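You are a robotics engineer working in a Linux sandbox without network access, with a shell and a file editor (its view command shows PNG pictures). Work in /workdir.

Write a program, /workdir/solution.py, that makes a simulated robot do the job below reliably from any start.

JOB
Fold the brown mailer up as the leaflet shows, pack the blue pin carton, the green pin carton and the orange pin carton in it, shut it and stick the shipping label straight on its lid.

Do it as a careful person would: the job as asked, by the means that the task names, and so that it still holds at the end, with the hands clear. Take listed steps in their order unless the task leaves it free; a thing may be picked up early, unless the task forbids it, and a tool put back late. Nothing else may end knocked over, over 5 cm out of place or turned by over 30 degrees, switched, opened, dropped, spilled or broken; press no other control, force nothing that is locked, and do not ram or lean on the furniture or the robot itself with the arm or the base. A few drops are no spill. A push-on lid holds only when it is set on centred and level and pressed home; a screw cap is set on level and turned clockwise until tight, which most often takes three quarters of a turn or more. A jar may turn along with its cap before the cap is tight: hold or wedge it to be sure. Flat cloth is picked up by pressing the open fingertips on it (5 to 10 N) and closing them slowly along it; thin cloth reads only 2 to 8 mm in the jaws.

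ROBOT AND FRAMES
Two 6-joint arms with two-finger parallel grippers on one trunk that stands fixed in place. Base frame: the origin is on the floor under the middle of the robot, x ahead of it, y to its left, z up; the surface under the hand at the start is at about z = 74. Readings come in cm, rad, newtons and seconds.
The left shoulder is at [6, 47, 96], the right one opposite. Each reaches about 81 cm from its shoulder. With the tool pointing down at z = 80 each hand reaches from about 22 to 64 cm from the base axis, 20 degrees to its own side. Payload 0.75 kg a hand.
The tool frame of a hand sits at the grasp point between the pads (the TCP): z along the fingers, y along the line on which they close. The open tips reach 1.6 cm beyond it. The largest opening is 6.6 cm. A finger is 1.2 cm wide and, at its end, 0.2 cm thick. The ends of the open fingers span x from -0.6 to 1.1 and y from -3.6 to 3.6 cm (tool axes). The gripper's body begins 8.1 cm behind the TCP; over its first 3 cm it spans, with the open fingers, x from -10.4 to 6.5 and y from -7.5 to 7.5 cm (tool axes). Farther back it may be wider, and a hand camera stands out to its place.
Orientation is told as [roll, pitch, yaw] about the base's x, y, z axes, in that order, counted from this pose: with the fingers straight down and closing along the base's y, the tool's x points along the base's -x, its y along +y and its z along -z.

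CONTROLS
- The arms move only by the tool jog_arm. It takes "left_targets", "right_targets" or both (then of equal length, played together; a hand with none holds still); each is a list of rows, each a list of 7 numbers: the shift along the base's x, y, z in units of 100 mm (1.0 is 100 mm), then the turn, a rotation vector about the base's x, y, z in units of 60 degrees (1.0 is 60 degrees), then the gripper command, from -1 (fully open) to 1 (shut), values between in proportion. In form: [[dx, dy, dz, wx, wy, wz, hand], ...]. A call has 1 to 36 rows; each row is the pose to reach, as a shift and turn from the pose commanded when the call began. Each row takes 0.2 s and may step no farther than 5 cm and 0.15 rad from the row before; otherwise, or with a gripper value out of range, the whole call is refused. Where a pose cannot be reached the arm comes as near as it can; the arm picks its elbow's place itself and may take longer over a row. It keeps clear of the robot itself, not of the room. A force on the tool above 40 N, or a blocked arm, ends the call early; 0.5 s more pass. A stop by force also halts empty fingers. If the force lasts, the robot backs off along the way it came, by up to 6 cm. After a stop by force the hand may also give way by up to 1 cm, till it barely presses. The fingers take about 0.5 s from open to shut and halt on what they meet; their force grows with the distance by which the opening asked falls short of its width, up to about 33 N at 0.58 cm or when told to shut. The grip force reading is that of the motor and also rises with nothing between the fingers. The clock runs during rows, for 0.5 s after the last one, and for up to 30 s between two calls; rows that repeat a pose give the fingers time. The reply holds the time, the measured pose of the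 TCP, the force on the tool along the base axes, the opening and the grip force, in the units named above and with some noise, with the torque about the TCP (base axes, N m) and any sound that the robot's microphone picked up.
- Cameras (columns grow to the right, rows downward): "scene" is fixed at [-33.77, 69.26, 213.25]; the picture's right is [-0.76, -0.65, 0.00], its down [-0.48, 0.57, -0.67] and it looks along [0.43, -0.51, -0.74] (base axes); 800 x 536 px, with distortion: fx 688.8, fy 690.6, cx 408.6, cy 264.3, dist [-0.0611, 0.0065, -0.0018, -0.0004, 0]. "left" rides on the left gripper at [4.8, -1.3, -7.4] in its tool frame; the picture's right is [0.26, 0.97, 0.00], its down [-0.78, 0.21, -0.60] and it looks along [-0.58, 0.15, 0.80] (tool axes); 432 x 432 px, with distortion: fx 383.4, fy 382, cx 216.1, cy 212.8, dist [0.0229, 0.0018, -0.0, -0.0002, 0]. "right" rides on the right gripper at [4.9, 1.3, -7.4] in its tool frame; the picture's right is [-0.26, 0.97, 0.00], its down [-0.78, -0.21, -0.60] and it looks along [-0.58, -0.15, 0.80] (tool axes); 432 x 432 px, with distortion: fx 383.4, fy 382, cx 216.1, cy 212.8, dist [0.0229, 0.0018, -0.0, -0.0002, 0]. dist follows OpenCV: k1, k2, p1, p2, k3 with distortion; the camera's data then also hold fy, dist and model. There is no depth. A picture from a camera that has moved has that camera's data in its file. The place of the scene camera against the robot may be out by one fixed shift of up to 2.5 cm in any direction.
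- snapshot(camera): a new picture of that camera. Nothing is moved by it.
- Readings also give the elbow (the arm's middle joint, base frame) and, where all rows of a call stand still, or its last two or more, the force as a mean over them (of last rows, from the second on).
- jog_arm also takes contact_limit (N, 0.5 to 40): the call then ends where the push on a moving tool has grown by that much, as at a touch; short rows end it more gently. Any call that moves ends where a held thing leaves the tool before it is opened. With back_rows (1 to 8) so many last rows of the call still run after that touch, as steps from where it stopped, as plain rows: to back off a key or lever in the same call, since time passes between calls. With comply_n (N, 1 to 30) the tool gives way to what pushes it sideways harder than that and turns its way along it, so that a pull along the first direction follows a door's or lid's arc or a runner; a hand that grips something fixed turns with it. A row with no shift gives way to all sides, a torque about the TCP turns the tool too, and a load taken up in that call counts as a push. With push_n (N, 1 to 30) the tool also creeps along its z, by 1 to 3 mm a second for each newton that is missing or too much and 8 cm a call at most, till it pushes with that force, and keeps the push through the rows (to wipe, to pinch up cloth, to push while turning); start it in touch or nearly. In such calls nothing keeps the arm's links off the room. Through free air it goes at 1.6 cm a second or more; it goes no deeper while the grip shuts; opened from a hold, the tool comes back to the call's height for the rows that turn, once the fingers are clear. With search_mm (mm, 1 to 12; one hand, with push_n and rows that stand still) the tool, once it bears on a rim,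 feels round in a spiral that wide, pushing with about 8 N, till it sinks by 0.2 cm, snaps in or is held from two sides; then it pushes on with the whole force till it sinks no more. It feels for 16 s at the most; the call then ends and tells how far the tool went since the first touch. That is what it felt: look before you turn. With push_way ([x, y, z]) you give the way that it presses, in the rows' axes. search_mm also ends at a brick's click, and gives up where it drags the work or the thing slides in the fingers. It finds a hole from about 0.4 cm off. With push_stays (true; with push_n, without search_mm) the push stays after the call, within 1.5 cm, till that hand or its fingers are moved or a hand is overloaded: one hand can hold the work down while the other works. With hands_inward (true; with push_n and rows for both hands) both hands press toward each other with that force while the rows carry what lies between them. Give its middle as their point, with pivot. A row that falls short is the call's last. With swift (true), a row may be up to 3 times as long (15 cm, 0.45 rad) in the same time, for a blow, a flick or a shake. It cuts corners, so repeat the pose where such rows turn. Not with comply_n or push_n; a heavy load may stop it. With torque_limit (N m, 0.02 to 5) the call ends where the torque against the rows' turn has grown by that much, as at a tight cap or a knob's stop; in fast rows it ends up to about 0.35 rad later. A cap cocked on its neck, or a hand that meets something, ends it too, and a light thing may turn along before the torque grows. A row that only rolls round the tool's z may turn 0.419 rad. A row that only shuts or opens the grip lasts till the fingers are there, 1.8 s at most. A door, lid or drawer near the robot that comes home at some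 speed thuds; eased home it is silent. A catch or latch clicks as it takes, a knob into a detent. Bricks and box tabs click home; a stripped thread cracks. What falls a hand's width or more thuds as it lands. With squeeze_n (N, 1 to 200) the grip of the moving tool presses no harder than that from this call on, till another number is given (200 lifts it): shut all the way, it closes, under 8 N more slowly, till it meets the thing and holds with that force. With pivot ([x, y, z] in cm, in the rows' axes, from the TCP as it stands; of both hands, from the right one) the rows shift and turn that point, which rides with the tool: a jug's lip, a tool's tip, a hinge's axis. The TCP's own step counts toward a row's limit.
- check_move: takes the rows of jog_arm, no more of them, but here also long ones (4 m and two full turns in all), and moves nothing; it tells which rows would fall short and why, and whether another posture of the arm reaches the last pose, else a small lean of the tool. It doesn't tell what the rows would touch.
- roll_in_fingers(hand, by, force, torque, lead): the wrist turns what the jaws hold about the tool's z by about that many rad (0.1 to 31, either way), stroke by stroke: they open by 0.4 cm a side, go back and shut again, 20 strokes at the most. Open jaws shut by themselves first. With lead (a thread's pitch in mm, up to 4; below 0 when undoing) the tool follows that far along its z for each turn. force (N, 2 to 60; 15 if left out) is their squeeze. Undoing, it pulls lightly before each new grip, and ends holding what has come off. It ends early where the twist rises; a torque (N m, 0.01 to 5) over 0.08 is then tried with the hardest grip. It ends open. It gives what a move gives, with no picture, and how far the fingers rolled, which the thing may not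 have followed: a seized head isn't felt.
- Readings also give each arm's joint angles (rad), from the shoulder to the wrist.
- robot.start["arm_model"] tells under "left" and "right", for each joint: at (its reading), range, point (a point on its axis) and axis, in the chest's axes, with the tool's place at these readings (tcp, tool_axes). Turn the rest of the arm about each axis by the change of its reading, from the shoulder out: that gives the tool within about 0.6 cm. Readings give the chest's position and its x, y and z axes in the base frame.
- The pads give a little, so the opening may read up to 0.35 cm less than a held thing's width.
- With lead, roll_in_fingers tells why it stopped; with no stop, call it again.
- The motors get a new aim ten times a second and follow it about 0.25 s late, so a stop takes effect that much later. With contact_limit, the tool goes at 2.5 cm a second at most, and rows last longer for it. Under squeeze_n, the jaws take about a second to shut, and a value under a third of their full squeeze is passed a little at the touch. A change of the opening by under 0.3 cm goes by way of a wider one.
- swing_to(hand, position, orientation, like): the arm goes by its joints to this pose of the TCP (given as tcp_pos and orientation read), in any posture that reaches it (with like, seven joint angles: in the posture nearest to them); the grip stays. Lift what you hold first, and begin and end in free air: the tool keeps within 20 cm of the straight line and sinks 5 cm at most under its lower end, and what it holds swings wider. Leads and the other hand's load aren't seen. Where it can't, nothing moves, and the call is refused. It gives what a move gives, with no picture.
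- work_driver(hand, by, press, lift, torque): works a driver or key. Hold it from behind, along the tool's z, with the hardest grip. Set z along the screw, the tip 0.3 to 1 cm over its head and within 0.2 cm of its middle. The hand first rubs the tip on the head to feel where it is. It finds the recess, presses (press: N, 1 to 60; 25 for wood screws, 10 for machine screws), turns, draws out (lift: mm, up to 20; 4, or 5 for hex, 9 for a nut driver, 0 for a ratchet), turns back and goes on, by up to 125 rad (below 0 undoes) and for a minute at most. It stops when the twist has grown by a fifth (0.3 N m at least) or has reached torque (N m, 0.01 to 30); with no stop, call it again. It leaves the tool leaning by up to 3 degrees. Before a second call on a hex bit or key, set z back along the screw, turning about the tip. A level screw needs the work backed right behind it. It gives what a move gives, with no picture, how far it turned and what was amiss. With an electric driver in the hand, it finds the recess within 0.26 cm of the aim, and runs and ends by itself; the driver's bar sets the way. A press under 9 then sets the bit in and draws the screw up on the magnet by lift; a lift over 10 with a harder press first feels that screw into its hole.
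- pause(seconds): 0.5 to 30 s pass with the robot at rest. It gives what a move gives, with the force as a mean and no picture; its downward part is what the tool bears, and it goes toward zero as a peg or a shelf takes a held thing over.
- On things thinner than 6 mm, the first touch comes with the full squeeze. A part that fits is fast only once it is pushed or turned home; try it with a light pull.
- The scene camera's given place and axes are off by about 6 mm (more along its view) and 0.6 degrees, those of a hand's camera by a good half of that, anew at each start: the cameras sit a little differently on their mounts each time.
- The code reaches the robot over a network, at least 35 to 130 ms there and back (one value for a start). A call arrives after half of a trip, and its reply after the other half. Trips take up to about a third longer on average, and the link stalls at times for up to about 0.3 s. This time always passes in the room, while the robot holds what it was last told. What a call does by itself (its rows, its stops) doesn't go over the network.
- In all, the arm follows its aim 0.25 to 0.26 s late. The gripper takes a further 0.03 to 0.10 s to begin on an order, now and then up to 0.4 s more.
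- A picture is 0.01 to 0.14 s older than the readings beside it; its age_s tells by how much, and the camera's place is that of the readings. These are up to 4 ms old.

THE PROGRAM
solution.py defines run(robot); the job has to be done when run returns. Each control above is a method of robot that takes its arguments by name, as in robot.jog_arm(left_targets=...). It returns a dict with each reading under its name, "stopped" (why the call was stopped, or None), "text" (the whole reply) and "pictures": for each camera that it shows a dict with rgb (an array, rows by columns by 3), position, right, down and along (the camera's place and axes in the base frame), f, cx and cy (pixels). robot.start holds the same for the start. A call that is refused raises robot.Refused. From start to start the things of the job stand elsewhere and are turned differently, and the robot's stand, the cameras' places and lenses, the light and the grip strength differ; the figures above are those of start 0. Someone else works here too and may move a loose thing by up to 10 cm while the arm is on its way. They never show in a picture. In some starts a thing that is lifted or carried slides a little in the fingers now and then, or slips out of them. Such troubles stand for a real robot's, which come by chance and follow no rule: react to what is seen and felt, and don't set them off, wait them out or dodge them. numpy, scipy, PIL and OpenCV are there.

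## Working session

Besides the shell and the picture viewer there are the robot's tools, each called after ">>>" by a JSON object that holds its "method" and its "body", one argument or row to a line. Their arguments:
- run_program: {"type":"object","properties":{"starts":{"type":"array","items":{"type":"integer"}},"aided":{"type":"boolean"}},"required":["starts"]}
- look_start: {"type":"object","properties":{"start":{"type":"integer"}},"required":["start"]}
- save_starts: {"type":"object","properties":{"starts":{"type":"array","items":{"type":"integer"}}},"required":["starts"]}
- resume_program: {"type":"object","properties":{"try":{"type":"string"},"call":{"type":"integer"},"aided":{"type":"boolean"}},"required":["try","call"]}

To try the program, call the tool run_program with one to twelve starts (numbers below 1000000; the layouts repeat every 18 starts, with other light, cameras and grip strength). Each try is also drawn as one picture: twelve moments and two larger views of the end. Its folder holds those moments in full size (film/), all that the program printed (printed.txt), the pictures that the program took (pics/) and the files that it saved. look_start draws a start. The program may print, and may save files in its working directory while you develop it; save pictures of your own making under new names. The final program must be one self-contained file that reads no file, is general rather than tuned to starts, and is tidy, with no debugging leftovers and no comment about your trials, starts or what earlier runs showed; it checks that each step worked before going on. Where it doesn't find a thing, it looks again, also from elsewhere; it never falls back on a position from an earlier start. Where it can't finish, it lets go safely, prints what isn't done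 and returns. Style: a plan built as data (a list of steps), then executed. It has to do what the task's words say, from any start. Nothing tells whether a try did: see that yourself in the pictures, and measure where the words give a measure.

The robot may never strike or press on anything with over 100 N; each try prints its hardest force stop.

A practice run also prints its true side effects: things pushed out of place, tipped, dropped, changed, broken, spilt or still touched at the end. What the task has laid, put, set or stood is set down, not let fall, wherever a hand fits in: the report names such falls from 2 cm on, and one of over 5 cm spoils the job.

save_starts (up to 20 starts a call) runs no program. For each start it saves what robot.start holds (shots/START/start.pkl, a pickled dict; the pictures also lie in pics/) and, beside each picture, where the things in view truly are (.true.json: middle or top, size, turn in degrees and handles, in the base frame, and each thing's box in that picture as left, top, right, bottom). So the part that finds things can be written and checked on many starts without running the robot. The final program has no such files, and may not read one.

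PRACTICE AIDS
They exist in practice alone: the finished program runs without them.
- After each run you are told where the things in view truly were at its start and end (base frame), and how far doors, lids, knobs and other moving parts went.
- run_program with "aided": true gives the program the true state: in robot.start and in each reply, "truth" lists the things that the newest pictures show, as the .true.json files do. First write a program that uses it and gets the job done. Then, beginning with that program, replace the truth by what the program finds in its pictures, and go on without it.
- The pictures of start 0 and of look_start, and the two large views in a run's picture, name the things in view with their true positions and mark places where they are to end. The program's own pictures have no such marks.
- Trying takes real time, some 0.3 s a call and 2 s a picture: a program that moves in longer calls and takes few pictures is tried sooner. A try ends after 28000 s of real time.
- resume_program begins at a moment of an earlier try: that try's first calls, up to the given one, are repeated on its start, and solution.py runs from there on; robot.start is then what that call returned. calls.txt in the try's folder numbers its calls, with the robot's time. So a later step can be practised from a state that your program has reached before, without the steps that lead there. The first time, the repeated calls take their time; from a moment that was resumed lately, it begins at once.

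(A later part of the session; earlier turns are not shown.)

```bash
cd /workdir/dev; cat fold2.py; cat model.py; cat devrun.py; cat mk.py
```

```text
TABLE = 74.0
U, V = np.array([1.0, 0, 0]), np.array([0, 1.0, 0])
OTHER = {'left': 'right', 'right': 'left'}
USE_OFF = True
FLAP = 64
NOSAVE = ('arms',)


def cos(a):
    return np.cos(np.radians(a))


def sin(a):
    return np.sin(np.radians(a))


def leaning(azimuth, lean):
    """The pointing direction of a tool whose wrist leans by so many degrees toward this azimuth."""
    return -np.array([cos(azimuth) * sin(lean), sin(azimuth) * sin(lean), cos(lean)])


class Job:
    def __init__(self, robot):
        self.arms = Arms(robot)
        self.tray, self.folds, self.lane = None, {}, 3.0

    def look(self):
        if not DRY:
            self.arms.robot.snapshot(camera='scene')
            self.tray, self.folds = true_pose(self), true_folds(self)
            S(self, 'look')

    def aimed(self, point, along, closing, spot=TIP):
        return self.tray @ tip(point, tool(along, closing), spot)

    def toward(self, vector):
        return self.tray[:3, :3] @ vector


def stand_by(job, hand):
    s = SIDE[hand]
    return job.aimed([-5, s * 24, 14], leaning(s * 100, 15), V)


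def press(job, force, width=0.0, rise=6.0, **poses):
    arms = job.arms
    arms.go(free=True, **{h: way(shifted(T, rise * UP), ZERO, width) for h, T in poses.items()})
    arms.go(step=2, **{h: shifted(T, 0.6 * UP) for h, T in poses.items()})
    arms.settle(*poses)
    arms.go(step=0.4, **{h: way(T, -6 * UP) for h, T in poses.items()})
    arms.go(**{h: way(arms.at(h), -force * UP) for h in poses})
    S(job, 'press', *poses)


def let_go(job, *hands, rise=11.0):
    arms = job.arms
    if hands:
        arms.go(**{h: [way(None, ZERO), shifted(arms.aim[h], rise * UP)] for h in hands})


def wall_hold(job, hand):
    s = SIDE[hand]
    return job.aimed([0.5, s * 17.3, CARD], leaning(s * 90, 45), s * U, np.array([1.0, 0, 1.6]))


def base_hold(job, hand):
    s = SIDE[hand]
    return job.aimed([-1.0, s * 6.0, CARD], leaning(s * 115, 5), -V)


def slide(job, goal, hands, carried=()):
    arms, start = job.arms, job.tray
    paths = {}
    for h in hands + carried:
        grip = inv(start) @ arms.aim[h]
        poses = [between(start, goal, t) @ grip for t in np.linspace(0, 1, 5)]
        down = arms.push[h] * UP
        paths[h] = [way(B, down + 0.4 * abs(down[2]) * unit(B[:3, 3] - A[:3, 3])) for A, B in zip(poses, poses[1:])] + [way(None, down)]
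    arms.go(step=1.5, angle=0.06, **paths)
    job.tray = goal
    S(job, 'slid', *hands)


def place_blank(job):
    job.look()
    press(job, 10, 4.0, **{h: job.aimed([0, s * 13.5, CARD], leaning(s * 90, 20), s * U, np.array([1.0, 0, 1.6])) for h, s in SIDE.items()})
    slide(job, pose([32, job.lane, TABLE]), HANDS)
    let_go(job, *HANDS)
    job.look()


def squeeze_flaps(job, angle=75, load=10.0):
    """Presses on the edges of both side flaps at once, so that they buckle up at their inner creases."""
    arms = job.arms
    slip = {h: np.zeros(3) for h in HANDS}

    def finger(hand, a, back=0.0, up=0.0):
        s = SIDE[hand]
        point = [0.5, s * (18.7 + (7.27 + back) * cos(a)), (7.27 + back) * sin(a) + up] + slip[hand]
        return job.aimed(point, leaning(s * 90, 10 + 0.2 * a), V, TIP + [0, s * 3.3, 0])

    def astray(hand):
        return job.tray[:3, :3].T @ (arms.at(hand)[:3, 3] - finger(hand, 0)[:3, 3])

    def thrust(hand, a, force):
        return job.toward([0, -SIDE[hand] * force * cos(a), -force * sin(a)])
    arms.go(free=True, **{h: way(finger(h, 0, 1.0, 6), ZERO, 6.6) for h in HANDS})
    arms.go(step=2, **{h: finger(h, 0, 1.0, 0.6) for h in HANDS})
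    arms.settle(*HANDS, within=0.2)
    arms.go(step=0.4, **{h: way(finger(h, 0, 1.0), -7 * UP) for h in HANDS})
    for h in HANDS:
        slip[h] += astray(h) * UP
    S(job, f'land', *HANDS)
    arms.go(step=0.3, **{h: [way(finger(h, 0), thrust(h, 0, load) - 5 * UP), way(None, thrust(h, 0, load) - 2 * UP)] for h in HANDS})
    for h in HANDS:
        slip[h] += astray(h) * V
    S(job, f'load {slip}', *HANDS)
    job.moving = [h + ' inner' for h in HANDS]
    arms.go(step=1, **{h: [way(finger(h, a), thrust(h, a, load - a / 20) + UP * cos(a)) for a in np.linspace(0, angle, 9)[1:]] for h in HANDS})
    job.folds.update({h + ' inner': angle for h in HANDS})
    S(job, 'up', *HANDS)
    arms.go(step=1.5, **{h: way(finger(h, angle, 1.5), ZERO) for h in HANDS})
    job.folds.update({h + ' inner': 32 for h in HANDS})
    S(job, 'off', *HANDS)


def flap_grip(job, hand, u, lean, angle=FLAP, r=4.8, out=0.0):
    s = SIDE[hand]
    along = -np.array([0, s * cos(angle), sin(angle)])
    normal = np.array([0, sin(angle), -s * cos(angle)])
    R = turn(normal * np.radians(lean)) @ tool(along, normal)
    return job.tray @ pose([u, s * 18.7, 0.15] - r * along + s * out * normal, R)


def take_flap_paths(job, hand, u, lean):
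    s = SIDE[hand]
    grip = flap_grip(job, hand, u, lean)
    spot = TIP + [0, s * 3.3, 0]
    outside = [tip(apply(job.tray, [u, s * v, h]), grip[:3, :3], spot) for v, h in ((27.2, 6), (27.0, 1.2))]
    return [way(outside[0], ZERO, 6.6), outside[1], flap_grip(job, hand, u, lean, r=5.1, out=1.0), way(grip, None, 2.0), way(None, None, 0.0)]


def rock(job, u, angle):
    """Rocks the blank that both hands hold over the crease at u, so that the table bends the wall beyond it."""
    arms = job.arms
    grips = {h: inv(job.tray) @ arms.aim[h] for h in HANDS}
    job.moving = list(PANELS)

    def at(hand, a):
        R = ry(np.radians(a) * np.sign(u))
        return way(job.tray @ pose(np.array([u, 0, 0]) - R @ [u, 0, 0], R) @ grips[hand], job.toward([np.sign(u) * 2.0 * (a > 0), 0, -7 if a > 0 else -2]))
    arms.go(step=2, angle=0.1, hold=6, **{h: [at(h, a) for a in np.linspace(0, angle, 6)] for h in HANDS})
    S(job, 'rocked', *HANDS)
    arms.go(step=2, angle=0.13, **{h: [at(h, a) for a in np.linspace(angle, 0, 5)[1:]] for h in HANDS})
    job.folds['back' if u > 0 else 'front'] = 0.5 * (angle - 7)
    job.moving = []
    S(job, 'flat', *HANDS)


def drop_flaps(job, *hands):
    arms = job.arms
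    job.moving = [h + ' inner' for h in HANDS]
    arms.go(**{h: [way(None, ZERO, 3.0), way(None, None, 6.0), arms.aim[h] @ pose([0, 0, -7])] for h in hands})
    job.folds.update({h + ' inner': 32 for h in hands})
    job.moving = []


def bear_down(job, hand, force):
    arms = job.arms
    arms.go(step=0.4, **{hand: way(shifted(arms.aim[hand], -0.7 * UP), -6 * UP)})
    arms.go(**{hand: way(arms.at(hand), -force * UP)})
    S(job, 'bears', hand)


def start_back(job):
    arms = job.arms
    job.moving = [h + ' inner' for h in HANDS]
    arms.go(step=2, angle=0.14, hold=2, **{h: take_flap_paths(job, h, 3.7, -3) for h in HANDS})
    job.folds.update({h + ' inner': FLAP for h in HANDS})
    S(job, 'pinched', *HANDS)
    rock(job, 5.65, 55)
    drop_flaps(job, 'left')
    job.moving = [h + ' inner' for h in HANDS]
    bear_down(job, 'right', 12)
    job.look()


def raise_back(job):
    arms = job.arms

    def finger(a, off=0.8, v=7.3):
        along = leaning(np.interp(a, (30, 70, 110, 150), (95, 90, 75, 62)), np.interp(a, (25, 55, 150), (63, 75, 68)))
        return job.aimed([5.65 + 22.6 * cos(a) + off * sin(a), v, 0.15 + 22.6 * sin(a) - off * cos(a)], along, U)
    arms.go(free=True, left=way(shifted(finger(22, 5.5, 15.5), 6 * UP), ZERO, 0.0))
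    arms.go(left=[finger(22, 5.5, 12), finger(22, 5.5)])
    S(job, 'under', 'left')
    job.moving = list(PANELS)
    for stage in (np.linspace(22, 90, 7), np.linspace(100, 146, 5)):
        arms.go(step=3, left=[finger(a) for a in stage])
        job.folds['back'] = min(stage[-1], 137)
        S(job, 'raising', 'left', 'right')
    arms.pause(9)
    S(job, 'held', 'left')
    arms.go(left=[finger(a) for a in range(135, 64, -10)] + [finger(65, v=21)])
    job.folds['back'] = 79
    job.moving = []
    job.look()


def carry(job):
    arms = job.arms
    goal = pose([44, job.lane, TABLE])
    grip = inv(job.tray) @ arms.aim['right']
    arms.go(free=True, left=stand_by(job, 'left'), right=way(None, ZERO))
    job.moving = list(PANELS)
    arms.go(step=2, right=shifted(goal @ grip, 0.3 * UP))
    job.tray = goal
    drop_flaps(job, 'right')
    job.look()


def lift_front(job, angle=70, load=12.0):
    arms = job.arms
    slip = np.zeros(3)

    def finger(a, back=0.0, up=0.0):
        point = [-5.65 - (7.3 + back) * cos(a), -8.3, (7.3 + back) * sin(a) + up] + slip
        return job.tray @ tip(point, ry(-np.radians(9 + 0.15 * a)) @ tool(leaning(90, 18), U), np.array([1.0, -1.5, 1.6]))

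    def astray():
        return job.tray[:3, :3].T @ (arms.at('left')[:3, 3] - finger(0)[:3, 3])

    def thrust(a):
        return job.toward([load * cos(a), 0, -load * sin(a)])
    hold = job.aimed([2.7, -10.7, CARD], leaning(-94, 50), -U, np.array([1.0, 0, 1.6]))
    arms.go(free=True, left=[job.aimed([-12, 20, 12], leaning(100, 15), V), way(finger(0, 1.0, 6), ZERO, 3.0)], right=[stand_by(job, 'right'), shifted(hold, job.toward([-2, -4, 8]))])
    press(job, 22, rise=4, right=hold)
    arms.go(step=2, left=finger(0, 1.0, 0.6))
    arms.settle('left', within=0.2)
    arms.go(step=0.4, left=way(finger(0, 1.0), -7 * UP))
    slip += astray() * UP
    S(job, 'land', 'left')
    down = arms.push['right']
    arms.go(step=0.3, left=[way(finger(0), thrust(0) - 5 * UP), way(None, thrust(0) - 2 * UP)], right=way(None, down - 0.6 * thrust(0)))
    slip += astray() * U
    S(job, f'load {slip}', 'left', 'right')
    job.moving = ['front']
    angles = np.linspace(0, angle, 9)[1:]
    arms.go(step=1, left=[way(finger(a), thrust(a) + 2.5 * UP * cos(a)) for a in angles], right=[way(None, down - 0.6 * thrust(0) * cos(a)) for a in angles])
    job.folds['front'] = angle
    S(job, 'up', 'left', 'right')
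    arms.go(step=1.5, left=way(finger(angle, 1.5), ZERO), right=way(None, down))
    job.folds['front'] = 33
    job.moving = []
    S(job, 'off', 'left')


def bend_front(job):
    arms = job.arms

    def finger(a, r=5.5, off=0.4):
        R = ry(-np.radians(np.interp(a, (25, 70, 140), (14, 24, 15)))) @ tool(leaning(90, 18), U)
        return job.tray @ tip([-5.65 - r * cos(a) - off * sin(a), -7.5, 0.15 + r * sin(a) - off * cos(a)], R)
    arms.go(step=2.5, left=[way(finger(42, 10.5), None, 0.0), finger(15, 8.8)])
    job.moving = ['front']
    for stage, end in (([finger(22, 7.2), finger(35, 6.0)] + [finger(a) for a in np.linspace(50, 90, 4)], 90), ([finger(a) for a in np.linspace(105, 142, 4)], 137)):
        arms.go(step=1.2, left=stage)
        job.folds['front'] = end
        S(job, 'front', 'left', 'right')
    arms.pause(9)
    S(job, 'held', 'left')
    arms.go(step=1.5, left=[finger(a) for a in (120, 100, 80)] + [finger(70, 5.5, 1.5), shifted(finger(70, 5.5, 1.5), 6 * UP)])
    job.folds['front'] = 80
    job.moving = []
    job.look()


def ear_finger(job, hand, wall, a, up=0.0):
    s, w = SIDE[hand], 1 if wall == 'back' else -1
    frame = panel_frames(job.folds)[wall]
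    point = apply(frame, [w * (5.65 + 4.6), s * (10.49 + 4.0 * cos(a) + 0.6 * sin(a)), 0.15 + 4.0 * sin(a) - 0.6 * cos(a)]) + up * UP
    if wall == 'front':
        return job.aimed(point, leaning(s * 90, 20), s * U)
    azimuth, lean, roll = (np.interp(a, (10, 50, 95, 150), k) for k in ((95, 105, 150, 182), (48, 36, 24, 31), (-15, -30, -45, -40)))
    along = leaning(s * azimuth, lean)
    return job.aimed(point, along, turn(along * np.radians(s * roll)) @ np.cross(UP, along))


def fold_ears(job, hand):
    arms, s = job.arms, SIDE[hand]
    for wall in ('back', 'front'):
        name = f'{hand} {wall} ear'
        start = ear_finger(job, hand, wall, -15)
        outside = shifted(start, job.toward([0, s * 4, 2.5]))
        arms.go(free=True, **{hand: [way(shifted(outside, job.toward([-3, s * 3, 4])), ZERO, 0.0), outside]})
        arms.go(step=2, **{hand: start})
        job.moving = [name]
        arms.go(step=1.3, **{hand: [ear_finger(job, hand, wall, a) for a in np.linspace(5, 165, 9)]})
        job.folds[name] = 160
        S(job, name, hand)
        arms.pause(2)
        arms.go(step=1.5, **{hand: [ear_finger(job, hand, wall, 130), ear_finger(job, hand, wall, 100, 1)]})
        job.folds[name] = 88
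        job.moving = []
        arms.go(**{hand: shifted(arms.aim[hand], job.toward([0, s * 6, 5]))})
        S(job, 'off', hand)
    job.look()


def hold_base(job, hand):
    arms = job.arms
    let_go(job, *[h for h in HANDS if arms.push[h].any()])
    arms.go(free=True, **{h: stand_by(job, h) for h in HANDS})
    arms.go(free=True, **{hand: way(shifted(base_hold(job, hand), job.toward([-5, SIDE[hand] * 14, 13])), ZERO, 0.0)})
    press(job, 18, rise=11, **{hand: base_hold(job, hand)})


def roll_side(job, hand):
    arms, s, holder = job.arms, SIDE[hand], OTHER[hand]

    arms.go(free=True, **{hand: stand_by(job, hand)})

    def finger(outer, inner, r, tilt, width=0.0, off=0.4):
        flap = outer + inner
        point = [-1.5, s * (10.82 + 7.75 * cos(outer) + r * cos(flap) + off * sin(flap)), 0.15 + 7.75 * sin(outer) + r * sin(flap) - off * cos(flap)]
        R = rx(-s * np.radians(tilt)) @ tool(leaning(180, min(4 + 0.5 * outer, 22)), V)
        return way(job.tray @ tip(point, R, TIP - [0, s * width / 2, 0]), None, width)
    start = job.folds[hand + ' inner'] + job.folds.get(hand + ' top', 0)
    job.moving = [hand + ' inner', hand + ' outer', hand + ' top']
    arms.go(step=2.5, **{hand: [finger(0, start, 11, 22, off=2), finger(0, start, 7.5, 22, off=2), finger(0, start, 4.5, 22, off=1.5)]})
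    for stage in ([finger(0, 80, 4.5, 20), finger(15, 85, 4.6, 16), finger(30, 85, 4.6, 12)], [finger(a, 85, 4.8, 8) for a in (45, 60, 75, 90)]):
        arms.go(step=1.2, **{hand: stage})
        S(job, 'outer', hand)
    job.folds.update({hand + ' outer': 90, hand + ' inner': 85})
    arms.go(step=1.2, **{hand: [finger(90, 85, 5, 0, 0.0), finger(90, 85, 5.2, 0, 3.3), finger(90, 85, 5.2, 0, 6.6)]})
    S(job, 'opened', hand)

    def jaws(z, width, v):
        return way(job.aimed([-1.5, s * v, z], leaning(180, 22), V), None, width)
    arms.go(**{holder: [way(None, ZERO), shifted(arms.aim[holder], 4 * UP), shifted(arms.aim[holder], job.toward([0, -s * 2, 9]))]})
    arms.go(free=True, **{holder: shifted(arms.aim[holder], job.toward([-4, -s * 10, 2]))})
    arms.go(step=1.2, **{hand: jaws(3.5, 6.6, 8.7)})
    job.folds[hand + ' inner'] = 135
    S(job, 'down', hand)
    arms.go(step=0.4, hold=3, **{hand: jaws(3.0, 0.0, 10.47)})
    job.folds.update({hand + ' top': 90, hand + ' inner': 90})
    S(job, 'squeezed', hand)
    arms.go(hold=1, **{hand: jaws(3.0, 3.0, 10.47)})
    arms.go(**{hand: jaws(11, 3.0, 10.47)})
    job.moving = []
    job.look()


def carton_grip(centre, yaw, hand='left'):
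    for lean in range(0, 41, 5):
        best = []
        for flip in (0, 180):
            long = np.array([cos(yaw + flip), sin(yaw + flip), 0])
            home = np.sign(long @ (np.array([6, 47, 0]) - centre))
            T = tip([centre[0], centre[1], TABLE + 0.45], tool(-UP - np.tan(np.radians(lean)) * home * long, np.cross(UP, long)))
            if reachable(hand, T) and reachable(hand, shifted(T, 8 * UP + 1.5 * unit(T[:3, 3] - [6, 47, 96]))):
                best.append((abs(inverse(hand, T)[5]), flip, T))
        if best:
            return min(best)[2]


def park(job):
    arms = job.arms
    job.look()
    if DRY:
        return
    for x in (42, 34, 26):
        for attempt in range(3):
            job.look()
            things = sorted((t for n, t in arms.robot.truth.items() if n.endswith('carton') and t['centre'][1] < 42), key=lambda t: -t['centre'][1])
            if not things:
                return
            t = things[0]
            c = np.array(t['centre'])
            grip = carton_grip(c, t['yaw'])
            arms.go(free=True, left=way(shifted(grip, 5 * UP), ZERO, 5.5))
            arms.go(step=2, left=[grip, way(None, None, 0.0)], hold=3)
            S(job, t['name'], 'left')
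            held = inv(pose(c, rz(np.radians(t['yaw'])))) @ grip
            spots = [pose([x, 48, c[2] + 0.15], rz(np.radians(a))) @ held for a in (90, -90)]
            spot = min((T for T in spots if reachable('left', T)), key=lambda T: abs(inverse('left', T)[5] - inverse('left', grip)[5]))
            try:
                arms.go(left=[shifted(grip, 2.8 * UP), shifted(spot, 2.8 * UP), shifted(spot, UP), spot], hold=1)
            except Trouble:
                arms.go(left=way(shifted(arms.aim['left'], 6 * UP), None, 5.5))
                arms.go(free=True, left=pose([35, 45, 90], DOWN))
                continue
            arms.go(left=[way(None, None, 5.0), way(), shifted(spot, 6 * UP)])
            break


PLAN = [(park,), (place_blank,), (squeeze_flaps,), (start_back,), (raise_back,), (carry,), (lift_front,), (bend_front,), (fold_ears, 'left'), (hold_base, 'left'), (fold_ears, 'right'), (roll_side, 'right'), (hold_base, 'right'), (roll_side, 'left')]


def mirrored(half):
    return half + [(u, -v) for u, v in half[::-1]]


def mailer_panels():
    """Name -> (parent, point on the crease, crease axis, outline) in the flat blank: u toward the lid, v to the left."""
    panels = {
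        'base': (None, (0, 0), (0, 1), mirrored([(-5.65, 10.82), (5.65, 10.82)])),
        'front': ('base', (-5.65, 0), (0, 1), mirrored([(-12.95, 10.52), (-5.65, 10.52)])),
        'back': ('base', (5.65, 0), (0, -1), mirrored([(5.65, 10.52), (12.96, 10.52)])),
        'lid': ('back', (12.96, 0), (0, -1), mirrored([(12.96, 9.65), (23.88, 9.65)])),
        'tuck': ('lid', (23.88, 0), (0, -1), mirrored([(23.88, 9.17), (28.2, 9.17), (29.3, 8.88), (30.1, 8.07), (30.4, 6.97)]))}
    ear = [(5.98, 10.49), (5.98, 15.35), (6.35, 15.73), (11.15, 15.73), (12.55, 13.4), (12.75, 10.49)]
    wing = [(13.25, 9.7), (13.5, 11.2), (14.1, 12.6), (15.0, 13.85), (16.3, 15.0), (17.8, 16.05), (20.95, 16.05), (23.1, 9.7)]
    for hand, s in SIDE.items():
        for name, parent, v0, outline in (
                ('front ear', 'front', 10.49, [(-u, v) for u, v in ear[::-1]]), ('back ear', 'back', 10.49, ear), ('wing', 'lid', 9.7, wing),
                ('outer', 'base', 10.82, [(-5.82, 10.82), (-5.82, 18.13), (5.82, 18.13), (5.82, 10.82)]),
                ('top', hand + ' outer', 18.13, [(-5.4, 18.13), (-5.4, 18.82), (5.4, 18.82), (5.4, 18.13)]),
                ('inner', hand + ' top', 18.82, [(-5.37, 18.82), (-5.12, 25.97), (5.12, 25.97), (5.37, 18.82)])):
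            panels[hand + ' ' + name] = (parent, (0, s * v0), (s, 0), [(u, s * v) for u, v in outline][::int(s)])
    return panels


PANELS = mailer_panels()
CARD = 0.3


def panel_frames(folds):
    """For each panel, the motion from the flat blank to its place when the creases stand at these angles (degrees)."""
    frames = {}
    for name, (parent, point, axis, _) in PANELS.items():
        R, p = turn(np.radians(folds.get(name, 0.0)) * np.r_[axis, 0.0]), np.r_[point, CARD / 2]
        frames[name] = frames.get(parent, np.eye(4)) @ pose(p - R @ p, R)
    return frames


import pickle, builtins, copy
np.set_printoptions(precision=2,suppress=True,linewidth=200)
if not DRY:
    _out=open('out.txt','w')
    def print(*a,**k): builtins.print(*a,file=_out,flush=True,**k)
OFF={'right':np.radians([-1.2,0.5,-1.0,3.2,-0.7,1.2]),'left':np.radians([0,-0.6,1.2,0,-1.0,-1.0])}
SHORT={'front wall':'front','back wall':'back','lid':'lid','tuck flap':'tuck'}
for _s in HANDS:
    for _n,_k in(('outer wall','outer'),('wall top','top'),('inner wall','inner'),('front ear','front ear'),('back ear','back ear'),('lid wing','wing')): SHORT[_s+' '+_n]=_s+' '+_k
class Tap:
    def __init__(s,robot): s.r=robot; s.start=robot.start; s.Refused=robot.Refused; s.log=[('start',None,robot.start)]; s.truth={t['name']:t for t in robot.start.get('truth',[])}; s.base=0; s.fresh=set()
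    def __getattr__(s,n):
        def f(**k):
            r=getattr(s.r,n)(**k); s.log.append((n,k,r)); s.truth.update({t['name']:t for t in r.get('truth',[])}); s.fresh={t['name'] for t in r.get('truth',[])}
            extra=[l for l in r['text'].split('\n') if l.strip() and not l.startswith(('left_','right_','chest','clock','left joints','right joints','stops so'))]
            if extra and n!='snapshot': print('   !',s.base+len(s.log)-1,extra)
            return r
        return f
def true_folds(job):
    R=job.arms.robot; t=R.truth; f={k:t['brown mailer '+n]['now'] for n,k in SHORT.items() if 'brown mailer '+n in t}
    for w,sg,kids in(('back',1,('left back ear','right back ear','lid')),('front',-1,('left front ear','right front ear'))):
        if 'brown mailer '+w+' wall' not in R.fresh and 'brown mailer' in R.fresh:
            for k in kids:
                if 'brown mailer '+k in R.fresh and abs(f[k])<8:
                    p=apply(inv(true_pose(job)),t['brown mailer '+k]['centre']); f[w]=np.degrees(np.arctan2(p[2]-0.15,sg*p[0]-5.65)); break
    return f
def true_pose(job): m=job.arms.robot.truth['brown mailer']; return pose([m['centre'][0],m['centre'][1],74.0],rz(np.radians(m['yaw']+90)))
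def S(job,tag='',*hands):
    if DRY: return
    a=job.arms; R=a.robot; m=R.truth.get('brown mailer'); ab=lambda k:k if ' ' not in k else k[0].upper()+''.join(w[0] for w in k.split()[1:])
    o=f'[{R.base+len(R.log)-1}] {tag}'
    for h in hands: o+=f' {h[0]}: e{a.at(h)[:3,3]-a.aim[h][:3,3]} F{a.force(h).round(0)} w{a.opening(h)}'
    if m: o+=f" | {m['centre']} y{m['yaw']+90:.0f} t{m['tilt']:.0f} "+' '.join(f"{ab(k)}{'=' if any(SHORT.get(n[13:])==k for n in R.fresh) else '~'}{v:.0f}" for k,v in true_folds(job).items() if abs(v)>1.5)
    print(o)
def run(robot):
    tap=Tap(robot); job=Job(tap); a=job.arms; marks={}
    if USE_OFF: a.offset=dict(OFF); a.aim={h:a.at(h) for h in HANDS}
    if RESUME:
        tap.base,da,dj,tr=pickle.loads(RESUME[1]); a.__dict__.update(da); job.__dict__.update(dj); tap.truth={**tr,**tap.truth}
    def mark(n):
        marks[n]=pickle.dumps((tap.base+len(tap.log)-1,{k:v for k,v in a.__dict__.items() if k not in('robot','reply','raw','q')},{k:v for k,v in job.__dict__.items() if k not in NOSAVE},tap.truth))
        pickle.dump(marks,open('marks.pkl','wb')); print('==',n,'call',tap.base+len(tap.log)-1,'t',a.reply['clock'])
    try:
        names=['_'.join([p[0].__name__]+[str(x).replace(' ','') for x in p[1:]]) for p in PLAN]
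        names=[n+('' if n not in names[:i] else str(names[:i].count(n)+1)) for i,n in enumerate(names)]
        for n,p in list(zip(names,PLAN))[names.index(RESUME[2]) if RESUME else 0:]:
            mark(n)
            if n==STOP: break
            p[0](job,*p[1:])
        else: mark('end')
    except Exception:
        import traceback; print(traceback.format_exc()[-900:])
    finally: pickle.dump(tap.log,open('log.pkl','wb'))
import sys,pickle,glob
a=sys.argv[1:]; res=None; stop=None
if '%' in a: i=a.index('%'); stop=a[i+1]; a=a[:i]+a[i+2:]
if '@' in a:
    i=a.index('@'); t,m=a[i+1],a[i+2]; first=a[i+3] if len(a)>i+3 else m; a=a[:i]
    d=glob.glob(f'/workdir/runs/{t}*')[0]; M=pickle.load(open(d+'/marks.pkl','rb')); res=(m,M[m],first)
    print('try',d.split('/')[-1],'call',pickle.loads(M[m])[0])
open('/workdir/solution.py','w').write(f'RESUME={res!r}\nDRY=False\nSTOP={stop!r}\n'+''.join(open(f).read() for f in ['kin.py','arms.py','model.py']+a+['devrun.py']))
```

```bash
cd /workdir; cat $(ls -d runs/053*)/out.txt | cut -c1-250; cat $(ls -d runs/052*)/out.txt | cut -c1-250; cat dev/x5.py; cat dev/kin.py; cat dev/dry.py
```

```text
== shift_tray_left_42_3 call 63 t 115.9
[66] bears l: e[-0.    0.02 -0.01] F[ 2. -4. 25.] w0.21 | [42.4, 3.1, 74.2] y1 t0 front=86 back=77 Li=29 Lbe=-17 Ri=35 Rbe~-12
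[67] look | [42.4, 3.1, 74.2] y1 t0 front=86 back=77 Li=29 Lbe=-17 Ri=35 Rbe~-12
== ear_right_back call 67 t 119.7
[70] ear 15 r: e[ 0.16 -0.28 -0.25] F[ 5.  2. -3.] w0.0 | [42.4, 3.1, 74.2] y1 t0 front=85 back=82 Li~29 Lbe~-17 Ri=35 Rbe=22
[71] ear 45 r: e[ 0.23 -0.19 -0.17] F[ 5.  1. -2.] w0.0 | [42.4, 3.1, 74.2] y1 t0 front=85 back=83 Li~29 Lbe~-17 Ri=35 Rbe=47
[72] ear 105 r: e[ 0.16 -0.28 -0.07] F[ 0. -2.  1.] w0.0 | [42.4, 3.1, 74.2] y1 t0 front=85 back=83 Li~29 Lbe~-17 Ri=35 Rbe=94
[73] ear 170 r: e[-0.24 -0.07 -0.17] F[-4. -3.  3.] w0.0 | [42.4, 3.1, 74.2] y1 t0 front=85 back=80 Li~29 Lbe~-17 Ri~35 Rbe=147
[77] look | [42.4, 3.1, 74.2] y1 t0 front=85 back=79 Li~29 Lbe~-17 Ri=35 Rbe=80
== ear_right_front call 77 t 137.9
[80] ear 15 r: e[-0.05 -0.12 -0.17] F[-3. -3.  2.] w0.0 | [42.4, 3.1, 74.2] y1 t0 front=85 back=79 Li~29 Lbe~-17 Ri=35 Rfe=2 Rbe=80
[81] ear 45 r: e[-0.25 -0.22 -0.25] F[-4. -3.  2.] w0.0 | [42.4, 3.1, 74.2] y1 t0 front=85 back=79 Li~29 Lbe~-17 Ri=35 Rfe=28 Rbe=80
[82] ear 105 r: e[ 0.16 -0.26 -0.21] F[-3. -3.  1.] w0.0 | [42.4, 3.1, 74.2] y1 t0 front=85 back=79 Li~29 Lbe~-17 Ri=35 Rfe=98 Rbe=80
[83] ear 170 r: e[ 1.28 -1.    0.09] F[ 4. -2.  1.] w0.0 | [42.3, 3.1, 74.2] y1 t0 front=83 back=79 Li~29 Lbe~-17 Ri=35 Rfe=159 Rbe=80
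[87] look | [42.3, 3.1, 74.2] y1 t0 front=83 back=79 Li~29 Lbe=-17 Ri=35 Rfe=88 Rbe~80
== raise_side_right call 87 t 151.8
[89] pinched r: e[-0.12  0.18 -0.12] F[-2.  0.  1.] w0.21 | [42.3, 3.1, 74.2] y0 t0 front=83 back=79 Li~29 Lbe~-17 Ro=2 Rt=6 Ri=54 Rfe=88 Rbe=80
[90] raised r: e[-0.3  -0.42 -0.69] F[-3. -5. -3.] w0.21 | [42.4, 3.2, 74.4] y1 t2 front=85 back=79 Li~29 Lbe~-17 Ro=82 Rt=-4 Ri=5 Rfe=88 Rbe=87
[92] look | [42.4, 3.2, 74.2] y1 t0 front=82 back=79 Li~29 Lbe=-17 Ro~82 Ri=26 Rfe=88 Rbe~87
== push_lid_right call 92 t 162.3
[95] look | [42.4, 3.2, 74.2] y1 t0 front=82 back=90 Li=29 Lbe=-17 Ro~82 Ri~26 Rfe~88 Rbe~87
== roll_side_right call 95 t 170.0
[97] near r: e[ 0.04 -0.28 -0.58] F[-1. -2. -3.] w6.55 l: e[-0.23  0.07 -0.09] F[-1. -1. 20.] w0.27 | [42.4, 3.2, 74.2] y1 t0 front=83 back=88 Li~29 Lbe~-17 Ro=90 Rt=5 Ri=30 Rfe=90 Rbe=90
[98] bend 65 r: e[ 0.31 -0.33 -0.16] F[-1. -4.  2.] w5.71 l: e[-0.22  0.07 -0.09] F[-1. -1. 20.] w0.27 | [42.4, 3.2, 74.2] y1 t0 front=83 back=88 Li~29 Lbe~-17 Ro=90 Rt=11 Ri=56 Rfe=90 Rbe=90
[99] bend 95 r: e[ 0.1  -0.01  0.13] F[-3. -4.  2.] w5.31 l: e[-0.22  0.08 -0.09] F[-0. -1. 21.] w0.27 | [42.4, 3.2, 74.2] y1 t0 front=83 back=88 Li~29 Lbe~-17 Ro=90 Rt=13 Ri=82 Rfe=90 Rbe=90
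[100] bend 130 r: e[ 0.11 -0.05  0.07] F[-2. -4.  2.] w3.59 l: e[-0.18  0.09 -0.1 ] F[-1. -0. 21.] w0.29 | [42.6, 3.3, 74.2] y2 t0 front=83 back=88 Li~29 Lbe~-17 Ro=88 Rt=7 Ri=124 Rfe=89 Rbe=89
[101] bend 160 r: e[-0.32  0.29  0.12] F[-5. -4.  5.] w2.06 l: e[-0.13  0.13 -0.1 ] F[ 0. -1. 20.] w0.29 | [42.7, 3.4, 74.1] y3 t0 front=83 back=88 Li~29 Lbe~-17 Ro=90 Rt=20 Ri=133 Rfe=90 Rbe=90
== lock_side_right call 101 t 181.4
[102] shut r: e[-0.52  0.32 -0.29] F[2. 3. 4.] w1.45 | [42.7, 3.5, 74.1] y3 t0 front=83 back=88 Li~29 Lbe~-17 Ro=90 Rt=36 Ri=129 Rfe=90 Rbe=90
[103] drag (8, 3.1, 29) r: e[-0.84  0.05 -1.5 ] F[ 4.  5. 16.] w0.99 | [42.7, 3.4, 74.1] y3 t0 front=83 back=88 Li~29 Lbe~-17 Ro=90 Rt=59 Ri=121 Rfe=90 Rbe=90
[104] drag (0, 3.9, 31) r: e[-0.89  0.06 -0.84] F[-3. -2. 24.] w0.84 | [42.7, 3.4, 74.1] y3 t0 front=83 back=88 Li~29 Lbe~-17 Ro=90 Rt=61 Ri=119 Rfe=90 Rbe=90
[105] drag (-5, 4.4, 31) r: e[-0.89  0.11 -0.39] F[ -7. -10.  31.] w0.86 | [42.7, 3.4, 74.2] y3 t0 front=83 back=88 Li~29 Lbe~-17 Ro=90 Rt=61 Ri=118 Rfe=90 Rbe=90
[108] look | [42.7, 3.4, 74.2] y3 t0 front=83 back=88 Li=29 Lbe=-17 Ro~51 Rt~33 Ri~75 Rfe=88 Rbe~85
== shift_tray_left_38_0_0 call 108 t 193.1
[110] look | [37.9, 0.2, 74.1] y-2 t0 front=90 back=87 Li=29 Lbe=-17 Ro~51 Rt~33 Ri~75 Rfe=88 Rbe~85
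== release_left call 110 t 195.5
[113] look | [39.8, -0.3, 74.1] y-5 t0 front~54 back~84 Li=29 Lbe~-17 Ro=50 Rt=33 Ri=74 Rfe=88 Rbe~85
== take_wall_right call 113 t 199.5
[115] held r: e[-0.02  0.39 -0.03] F[-1.  0.  2.] w0.0 | [39.8, -0.3, 74.1] y-6 t0 front=38 back=79 Li~29 Lbe~-17 Ro=50 Rt=33 Ri=74 Rfe=88 Rbe=80
[116] look | [39.8, -0.3, 74.1] y-6 t0 front=38 back=79 Li~29 Lbe~-17 Ro=50 Rt=33 Ri=74 Rfe=88 Rbe=80
== shift_tray_right_42_-2 call 116 t 204.6
[120] bears r: e[-0.63 -1.01 -1.59] F[ 0.  2. 19.] w0.0 | [39.1, -0.6, 76.3] y5 t22 front=22 back=84 Li=29 Lbe~-17 Ro=50 Rt=33 Ri=75 Rfe=69 Rbe=81
[121] look | [39.1, -0.6, 76.3] y5 t22 front=22 back=84 Li=29 Lbe~-17 Ro=50 Rt=33 Ri=75 Rfe=69 Rbe=81
== ear_left_back call 121 t 209.5
[124] ear 15 l: e[ 0.72  0.39 -0.15] F[ 6.  2. -2.] w0.0 | [38.9, -0.5, 76.3] y6 t23 front=23 back~84 Lo=5 Li=29 Lbe=-17 Ro=50 Rt=33 Ri=74 Rfe=69 Rbe=81
[125] ear 45 l: e[ 1.64  1.62 -0.2 ] F[ 7.  6. -1.] w0.0 | [38.4, -0.3, 76.4] y8 t23 front=24 back~84 Lo=10 Li=24 Lbe=-17 Ro=51 Rt=33 Ri=74 Rfe=69 Rbe=81
[126] ear 105 l: e[ 2.07  2.74 -0.47] F[ 4. 12.  1.] w0.0 | [36.9, 0.1, 76.6] y16 t24 front=24 back=73 Lo=33 Lt=-2 Li~24 Lbe=-91 Ro=52 Rt=33 Ri=74 Rfe=69 Rbe=80
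[127] ear 170 l: e[ 2.45  3.07 -0.65] F[-0. 14.  2.] w0.0 | [39.2, -1.4, 77.2] y6 t23 front=23 back=75 Lo=74 Li~24 Lbe=-47 Ro=54 Rt=33 Ri=73 Rfe=69 Rbe=80
[131] look | [36.1, -0.1, 76.4] y22 t24 front=24 back~92 Lo=35 Li~24 Lbe=-56 Ro=52 Rt=32 Ri=74 Rfe=69 Rbe=88
== ear_left_front call 131 t 228.0
   ! 132 ["left hand out of reach, approached as far as the arm can: row 27 (row 27: the arm would meet the robot's body; short by 3.0 cm and 0.017 rad)"]
   ! 133 ["left hand out of reach, approached as far as the arm can: row 1 (row 1: the arm would meet the robot's body; short by 1.6 cm and 0.0 rad)"]
[134] ear 15 l: e[-1.44  2.36  6.79] F[ 1. -3. -1.] w0.0 | [36.2, -0.1, 76.4] y22 t24 front=24 back~92 Lo=32 Li=30 Lbe~-56 Lw=4 Ro=52 Rt=32 Ri=74 Rfe=69 Rbe=88
Traceback (most recent call last):
  File "solution.py", line 1280, in run
    p[0](job,*p[1:])
    ~~~~^^^^^^^^^^^^
  File "solution.py", line 978, in ear
    arms.go(step=1.3, **{hand: [ear_finger(job, hand, wall, a) for a in stage]})
    ~~~~~~~^^^^^^^^^^^^^^^^^^^^^^^^^^^^^^^^^^^^^^^^^^^^^^^^^^^^^^^^^^^^^^^^^^^^^
  File "solution.py", line 207, in go
    commands = {h: self.commands(h, rows[h] + rows[h][-1:] * hold, h in paths) for h in HANDS}
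                   ~~~~~~~~~~~~~^^^^^^^^^^^^^^^^^^^^^^^^^^^^^^^^^^^^^^^^^^^^^^
  File "solution.py", line 226, in commands
    q = joints(hand, T)
  File "solution.py", line 128, in joints
    raise Trouble(f'the {hand} hand cannot reach {T[:3, 3].round(1)}')
<run_path>.Trouble: the left hand cannot reach [26.9 12.7 78.6]

== drag_right call 122 t 216.7
[123] front l: e[ 0.01  0.38 -0.24] F[ 2. -0. 17.] w0.21 | [42.4, 3.6, 74.1] y2 t0 front=86 back=89 Li~29 Lbe~-17 Ro=89 Rt=56 Ri=106 Rfe=89 Rbe=89
[124] shut r: e[-0.2   0.18 -0.41] F[ 4.  4. -1.] w1.18 | [42.7, 3.8, 74.2] y3 t0 front=86 back=89 Li~29 Lbe~-17 Ro=90 Rt=60 Ri=118 Rfe=90 Rbe=90
[125] drag 12 22 r: e[-0.16  0.08 -0.31] F[ 4.  3. 20.] w1.2 | [42.7, 3.8, 74.1] y3 t0 front=86 back=89 Li~29 Lbe~-17 Ro=90 Rt=59 Ri=118 Rfe=90 Rbe=90
[126] drag 8 28 r: e[-0.15  0.08 -0.15] F[-2. -4. 28.] w1.01 | [42.7, 3.8, 74.1] y3 t0 front=86 back=89 Li~29 Lbe~-17 Ro=90 Rt=66 Ri=114 Rfe=90 Rbe=90
[127] drag 4 30 r: e[-0.16  0.07 -0.07] F[-3. -4. 30.] w0.92 | [42.7, 3.8, 74.1] y3 t0 front=85 back=89 Li~29 Lbe~-17 Ro=90 Rt=76 Ri=105 Rfe=90 Rbe=90
[128] drag 1 32 r: e[-0.2   0.15 -0.17] F[-2. -3. 30.] w0.86 | [42.7, 3.8, 74.1] y3 t0 front=85 back=89 Li~29 Lbe~-17 Ro=90 Rt=78 Ri=102 Rfe=90 Rbe=90
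   ! 129 ['heard: click, click']
[129] drag -2 32 r: e[-0.21  0.23 -0.11] F[-3. -3. 29.] w0.86 | [42.7, 3.8, 74.1] y3 t0 front=85 back=89 Li~29 Lbe~-17 Ro=90 Rt=80 Ri=100 Rfe=90 Rbe=90
[130] eased r: e[-0.27  0.25 -0.16] F[-0.  2.  1.] w0.86 | [42.7, 3.8, 74.1] y3 t0 front=85 back=89 Li~29 Lbe~-17 Ro=90 Rt=80 Ri=100 Rfe=90 Rbe=90
[131] open r: e[ 0.1  -0.05 -0.14] F[-3. -5.  0.] w3.46 | [42.7, 3.8, 74.2] y3 t0 front=85 back=89 Li~29 Lbe~-17 Ro=90 Rt=79 Ri=100 Rfe=90 Rbe=90
== end call 131 t 228.9


def drag(job, hand):
    arms, s = job.arms, SIDE[hand]

    def jaws(lean, depth, down=0.0, width=0.0):
        R = rx(-s * np.radians(lean)) @ ry(-np.radians(25)) @ DOWN
        apart = max(width, 0.9 * cos(lean) + depth * sin(lean))
        return way(job.tray @ tip([0.5, s * 10.9, 7.6 - depth], R, TIP + [0, s * apart / 2, 0]), job.toward([0, -s * 0.25 * lean, -down]), width)
    foot, R = np.array([-5.65, 0, 0.15]), ry(np.radians(-6))
    arms.go(left=job.tray @ pose(foot - R @ foot, R) @ inv(job.tray) @ arms.aim['left'])
    S(job, 'front', 'left')
    arms.go(step=1, hold=2, **{hand: [jaws(12, 2.8, 0, 2.6), jaws(12, 2.8)]})
    S(job, 'shut', hand)
    for lean, depth, down in ((12, 2.9, 22), (8, 3.1, 28), (4, 3.5, 30), (1, 3.7, 32), (-2, 4.0, 32)):
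        arms.go(step=0.2, angle=0.04, hold=1, **{hand: jaws(lean, depth, down)})
        S(job, f'drag {lean} {down}', hand)
    arms.go(hold=1, **{hand: jaws(0, 4.0)})
    S(job, 'eased', hand)
    arms.go(hold=1, **{hand: jaws(0, 4.0, 0, 3.5)})
    S(job, 'open', hand)


PLAN = [(drag, 'right')]
import re

import numpy as np
import cv2
from scipy.spatial.transform import Rotation as Rot

HANDS = ('left', 'right')
SIDE = {'left': 1.0, 'right': -1.0}
DOWN = np.diag([-1.0, 1.0, -1.0])
LINK_TO_TOOL = np.array([[0.0, 0, 1], [0, 1, 0], [-1, 0, 0]])
Q_LOW = np.array([-3.054, -1.815, 0.035, -3.054, -1.832, -3.054])
Q_HIGH = np.array([3.054, 1.221, 3.106, 3.054, 2.199, 3.054])
UPPER, BEND, FORE, WRIST = np.hypot(6, 30), np.arctan2(6, 30), 30.0, 19.97


def rx(a):
    c, s = np.cos(a), np.sin(a)
    return np.array([[1, 0, 0], [0, c, -s], [0, s, c]])


def ry(a):
    c, s = np.cos(a), np.sin(a)
    return np.array([[c, 0, s], [0, 1, 0], [-s, 0, c]])


def rz(a):
    c, s = np.cos(a), np.sin(a)
    return np.array([[c, -s, 0], [s, c, 0], [0, 0, 1]])


def turn(w):
    return cv2.Rodrigues(np.asarray(w, float))[0]


def rotvec(R):
    return Rot.from_matrix(R).as_rotvec()


def unit(v):
    v = np.asarray(v, float)
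    return v / np.linalg.norm(v)


def pose(p, R=np.eye(3)):
    T = np.eye(4)
    T[:3, :3], T[:3, 3] = R, p
    return T


def inv(T):
    return pose(-T[:3, :3].T @ T[:3, 3], T[:3, :3].T)


def apply(T, pts):
    return np.asarray(pts, float) @ T[:3, :3].T + T[:3, 3]


def from_rpy(o):
    return rz(o[2]) @ ry(o[1]) @ rx(o[0]) @ DOWN


def forward(hand, q, links=False):
    s = -SIDE[hand]
    shoulder = np.array([6.0, -47.0 * s, 96.0])
    A = rz(s * q[0])
    elbow = shoulder + A @ ry(q[1] + BEND) @ [0, 0, UPPER]
    B = A @ ry(q[1] + q[2] - np.pi / 2)
    wrist = elbow + B[:, 0] * FORE
    R = B @ rx(s * q[3]) @ ry(q[4]) @ rx(s * q[5]) @ LINK_TO_TOOL
    T = pose(wrist + R[:, 2] * WRIST, R)
    return (T, shoulder, elbow, wrist) if links else T


def inverse(hand, T):
    s = -SIDE[hand]
    d = T[:3, 3] - T[:3, 2] * WRIST - [6.0, -47.0 * s, 96.0]
    az, r, n = np.arctan2(d[1], d[0]), np.hypot(d[0], d[1]), np.linalg.norm(d)
    c = (UPPER ** 2 + n * n - FORE ** 2) / (2 * UPPER * n)
    if abs(c) > 1:
        return None
    up = np.arctan2(r, d[2]) - np.arccos(c)
    fore = np.arctan2(UPPER * np.cos(up) - d[2], r - UPPER * np.sin(up))
    W = (rz(az) @ ry(fore)).T @ T[:3, :3] @ LINK_TO_TOOL.T
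    return np.array([s * az, up - BEND, fore + np.pi / 2 - up + BEND,
                     s * np.arctan2(W[1, 0], -W[2, 0]), np.arccos(np.clip(W[0, 0], -1, 1)),
                     s * np.arctan2(W[0, 1], W[0, 2])])
import sys
from scipy.spatial import cKDTree
from PIL import Image
DRY=True; RESUME=None; STOP=None
src=open('/workdir/dev/dz.py').read()
exec(''.join(open('/workdir/dev/'+f).read() for f in ['kin.py','arms.py','model.py']+sys.argv[1].split(',')+['devrun.py']))
exec(src[src.index('def loft'):].replace('def hand(','def handpts(').replace('=hand(T,w)','=handpts(T,w)').replace('pr(hand(T,w))','pr(handpts(T,w))'))
class Fake:
    Refused=ValueError; truth={}
    start={'left_tcp_pos':[34.3,8.5,101],'right_tcp_pos':[33,-25,107],'left_orientation':[0,0,0],'right_orientation':[0,0,0],'left_grip_width':6.6,'right_grip_width':6.6,'clock':0}
clock=[0]; ROWS={}; ims=[]; DRAW=[int(x) for x in sys.argv[3].split(',')] if len(sys.argv)>3 else []; count=[0]
_commands=Arms.commands
def commands(s,h,rows,moving): ROWS[h]=(rows,moving); return _commands(s,h,rows,moving)
Arms.commands=commands
_go=Arms.go
def go(s,**k):
    before=dict(job.folds); _go(s,**k); count[0]+=1
    mv=set(getattr(job,'moving',[]))
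    for n,(p,*_) in PANELS.items():
        if p in mv and not p in('front','back') or (p in mv and p=='back' and 'lid' in mv) or (p in mv and p=='front' and len(mv)==1): mv.add(n)
    F=panel_frames(job.folds); worst={}; m=PART!='tip'
    def rep(k,D,i): 
        j=np.argmin(np.where(m,D,99))
        if D[j]<worst.get(k,(0.7,))[0]: worst[k]=(D[j],PART[j],i)
    n=len(ROWS['left'][0])
    for i in range(n):
        PP={}
        for h in HANDS:
            T,f,w=ROWS[h][0][i]; P=PP[h]=handpts(T,w)
            if not ROWS[h][1] or all(np.allclose(r[0],T) for r in ROWS[h][0]) and n>1: continue
            q=inverse(h,T); d=np.linalg.norm(T[:3,3]-T[:3,2]*WRIST-[6,47*SIDE[h],96])
            if d>58.5: worst[h[0]+' far']=min(worst.get(h[0]+' far',(0,)),(-d,'',i))
            if q[4]<0.3: worst[h[0]+' sing']=min(worst.get(h[0]+' sing',(9,)),(q[4],'',i))
            if abs(q[5])>2.9 or q[4]>2.1 or abs(q[3])>2.8: worst[h[0]+' lim']=(0,str(q),i)
            rep(h[0]+' table',P[:,2]-74,i); rep(h[0]+' plate',np.hypot(np.maximum(P[:,0]-19,0),np.maximum(P[:,2]-83,0))-0.5,i)
            rep(h[0]+' feeder',np.hypot(np.maximum(P[:,1]-(job.lane-35),0),np.maximum(P[:,2]-81.6,0)),i) if getattr(job,'feeder_check',True) else 0
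            for nm,M in F.items():
                if nm not in mv: rep(h[0]+' '+nm,pdist(apply(inv(job.tray@M),P),PANELS[nm][3]),i)
        gg,ii=cKDTree(PP['left']).query(PP['right'],distance_upper_bound=3); g=gg.min()
        if g<worst.get('hands',(2.2,))[0]: worst['hands']=(g,PART[ii[gg.argmin()]]+'-'+PART[gg.argmin()],i)
    if worst: print(f'  #{count[0]} line {sys._getframe(1).f_lineno-LINE0} {sys._getframe(1).f_code.co_name} n={n}:',' '.join(f'[{k} {v[0]:.1f} {v[1]}@{v[2]}]' for k,v in worst.items()))
    if count[0] in DRAW: PEND.append(1)
PEND=[]
def flush():
    if PEND: PEND.clear(); ims.append(draw(job.tray,job.folds,**{h:(job.arms.aim[h],job.arms.width[h]) for h in HANDS}))
def S(job,tag='',*hands):
    flush()
    if getattr(job,'moving',[]):
        import io,contextlib; b=io.StringIO()
        with contextlib.redirect_stdout(b): check('',job.tray,job.folds,**{h:(job.arms.aim[h],job.arms.width[h]) for h in HANDS})
        if '[' in b.getvalue() and len(sys.argv)>3: print(f'    at #{count[0]}',tag,b.getvalue().strip())
LINE0=''.join(open('/workdir/dev/'+f).read() for f in ['kin.py','arms.py','model.py']).count('\n')
Arms.go=go
def joints(h,T):
    q=inverse(h,T)
    if q is None: raise Trouble(f'{h} {T[:3,3]} unreachable')
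    return q
def send(s,c,swift,tries=0):
    for h in HANDS:
        prev=s.command[h]
        for T,_ in c[h]:
            d,a=gap(prev,T); prev=T
            if d>(15 if swift else 5) or a>(0.45 if swift else 0.15): print('  ROW TOO LONG',count[0]+1,h,round(d,1),round(a,2))
        s.command[h]=prev; s.q[h]=inverse(h,s.aim[h])
    clock[0]+=0.2*len(c['left'])+0.65
Arms.send=send
Arms.pause=lambda s,seconds: clock.__setitem__(0,clock[0]+seconds)
job=Job(Fake()); job.lane=float(sys.argv[2]); job.tray=pose([33,job.lane,74])
for p in PLAN:
    print('==',p[0].__name__,p[1:],round(clock[0]),'#',count[0]); p[0](job,*p[1:])
print('end',clock[0])
if ims: save(ims)
```

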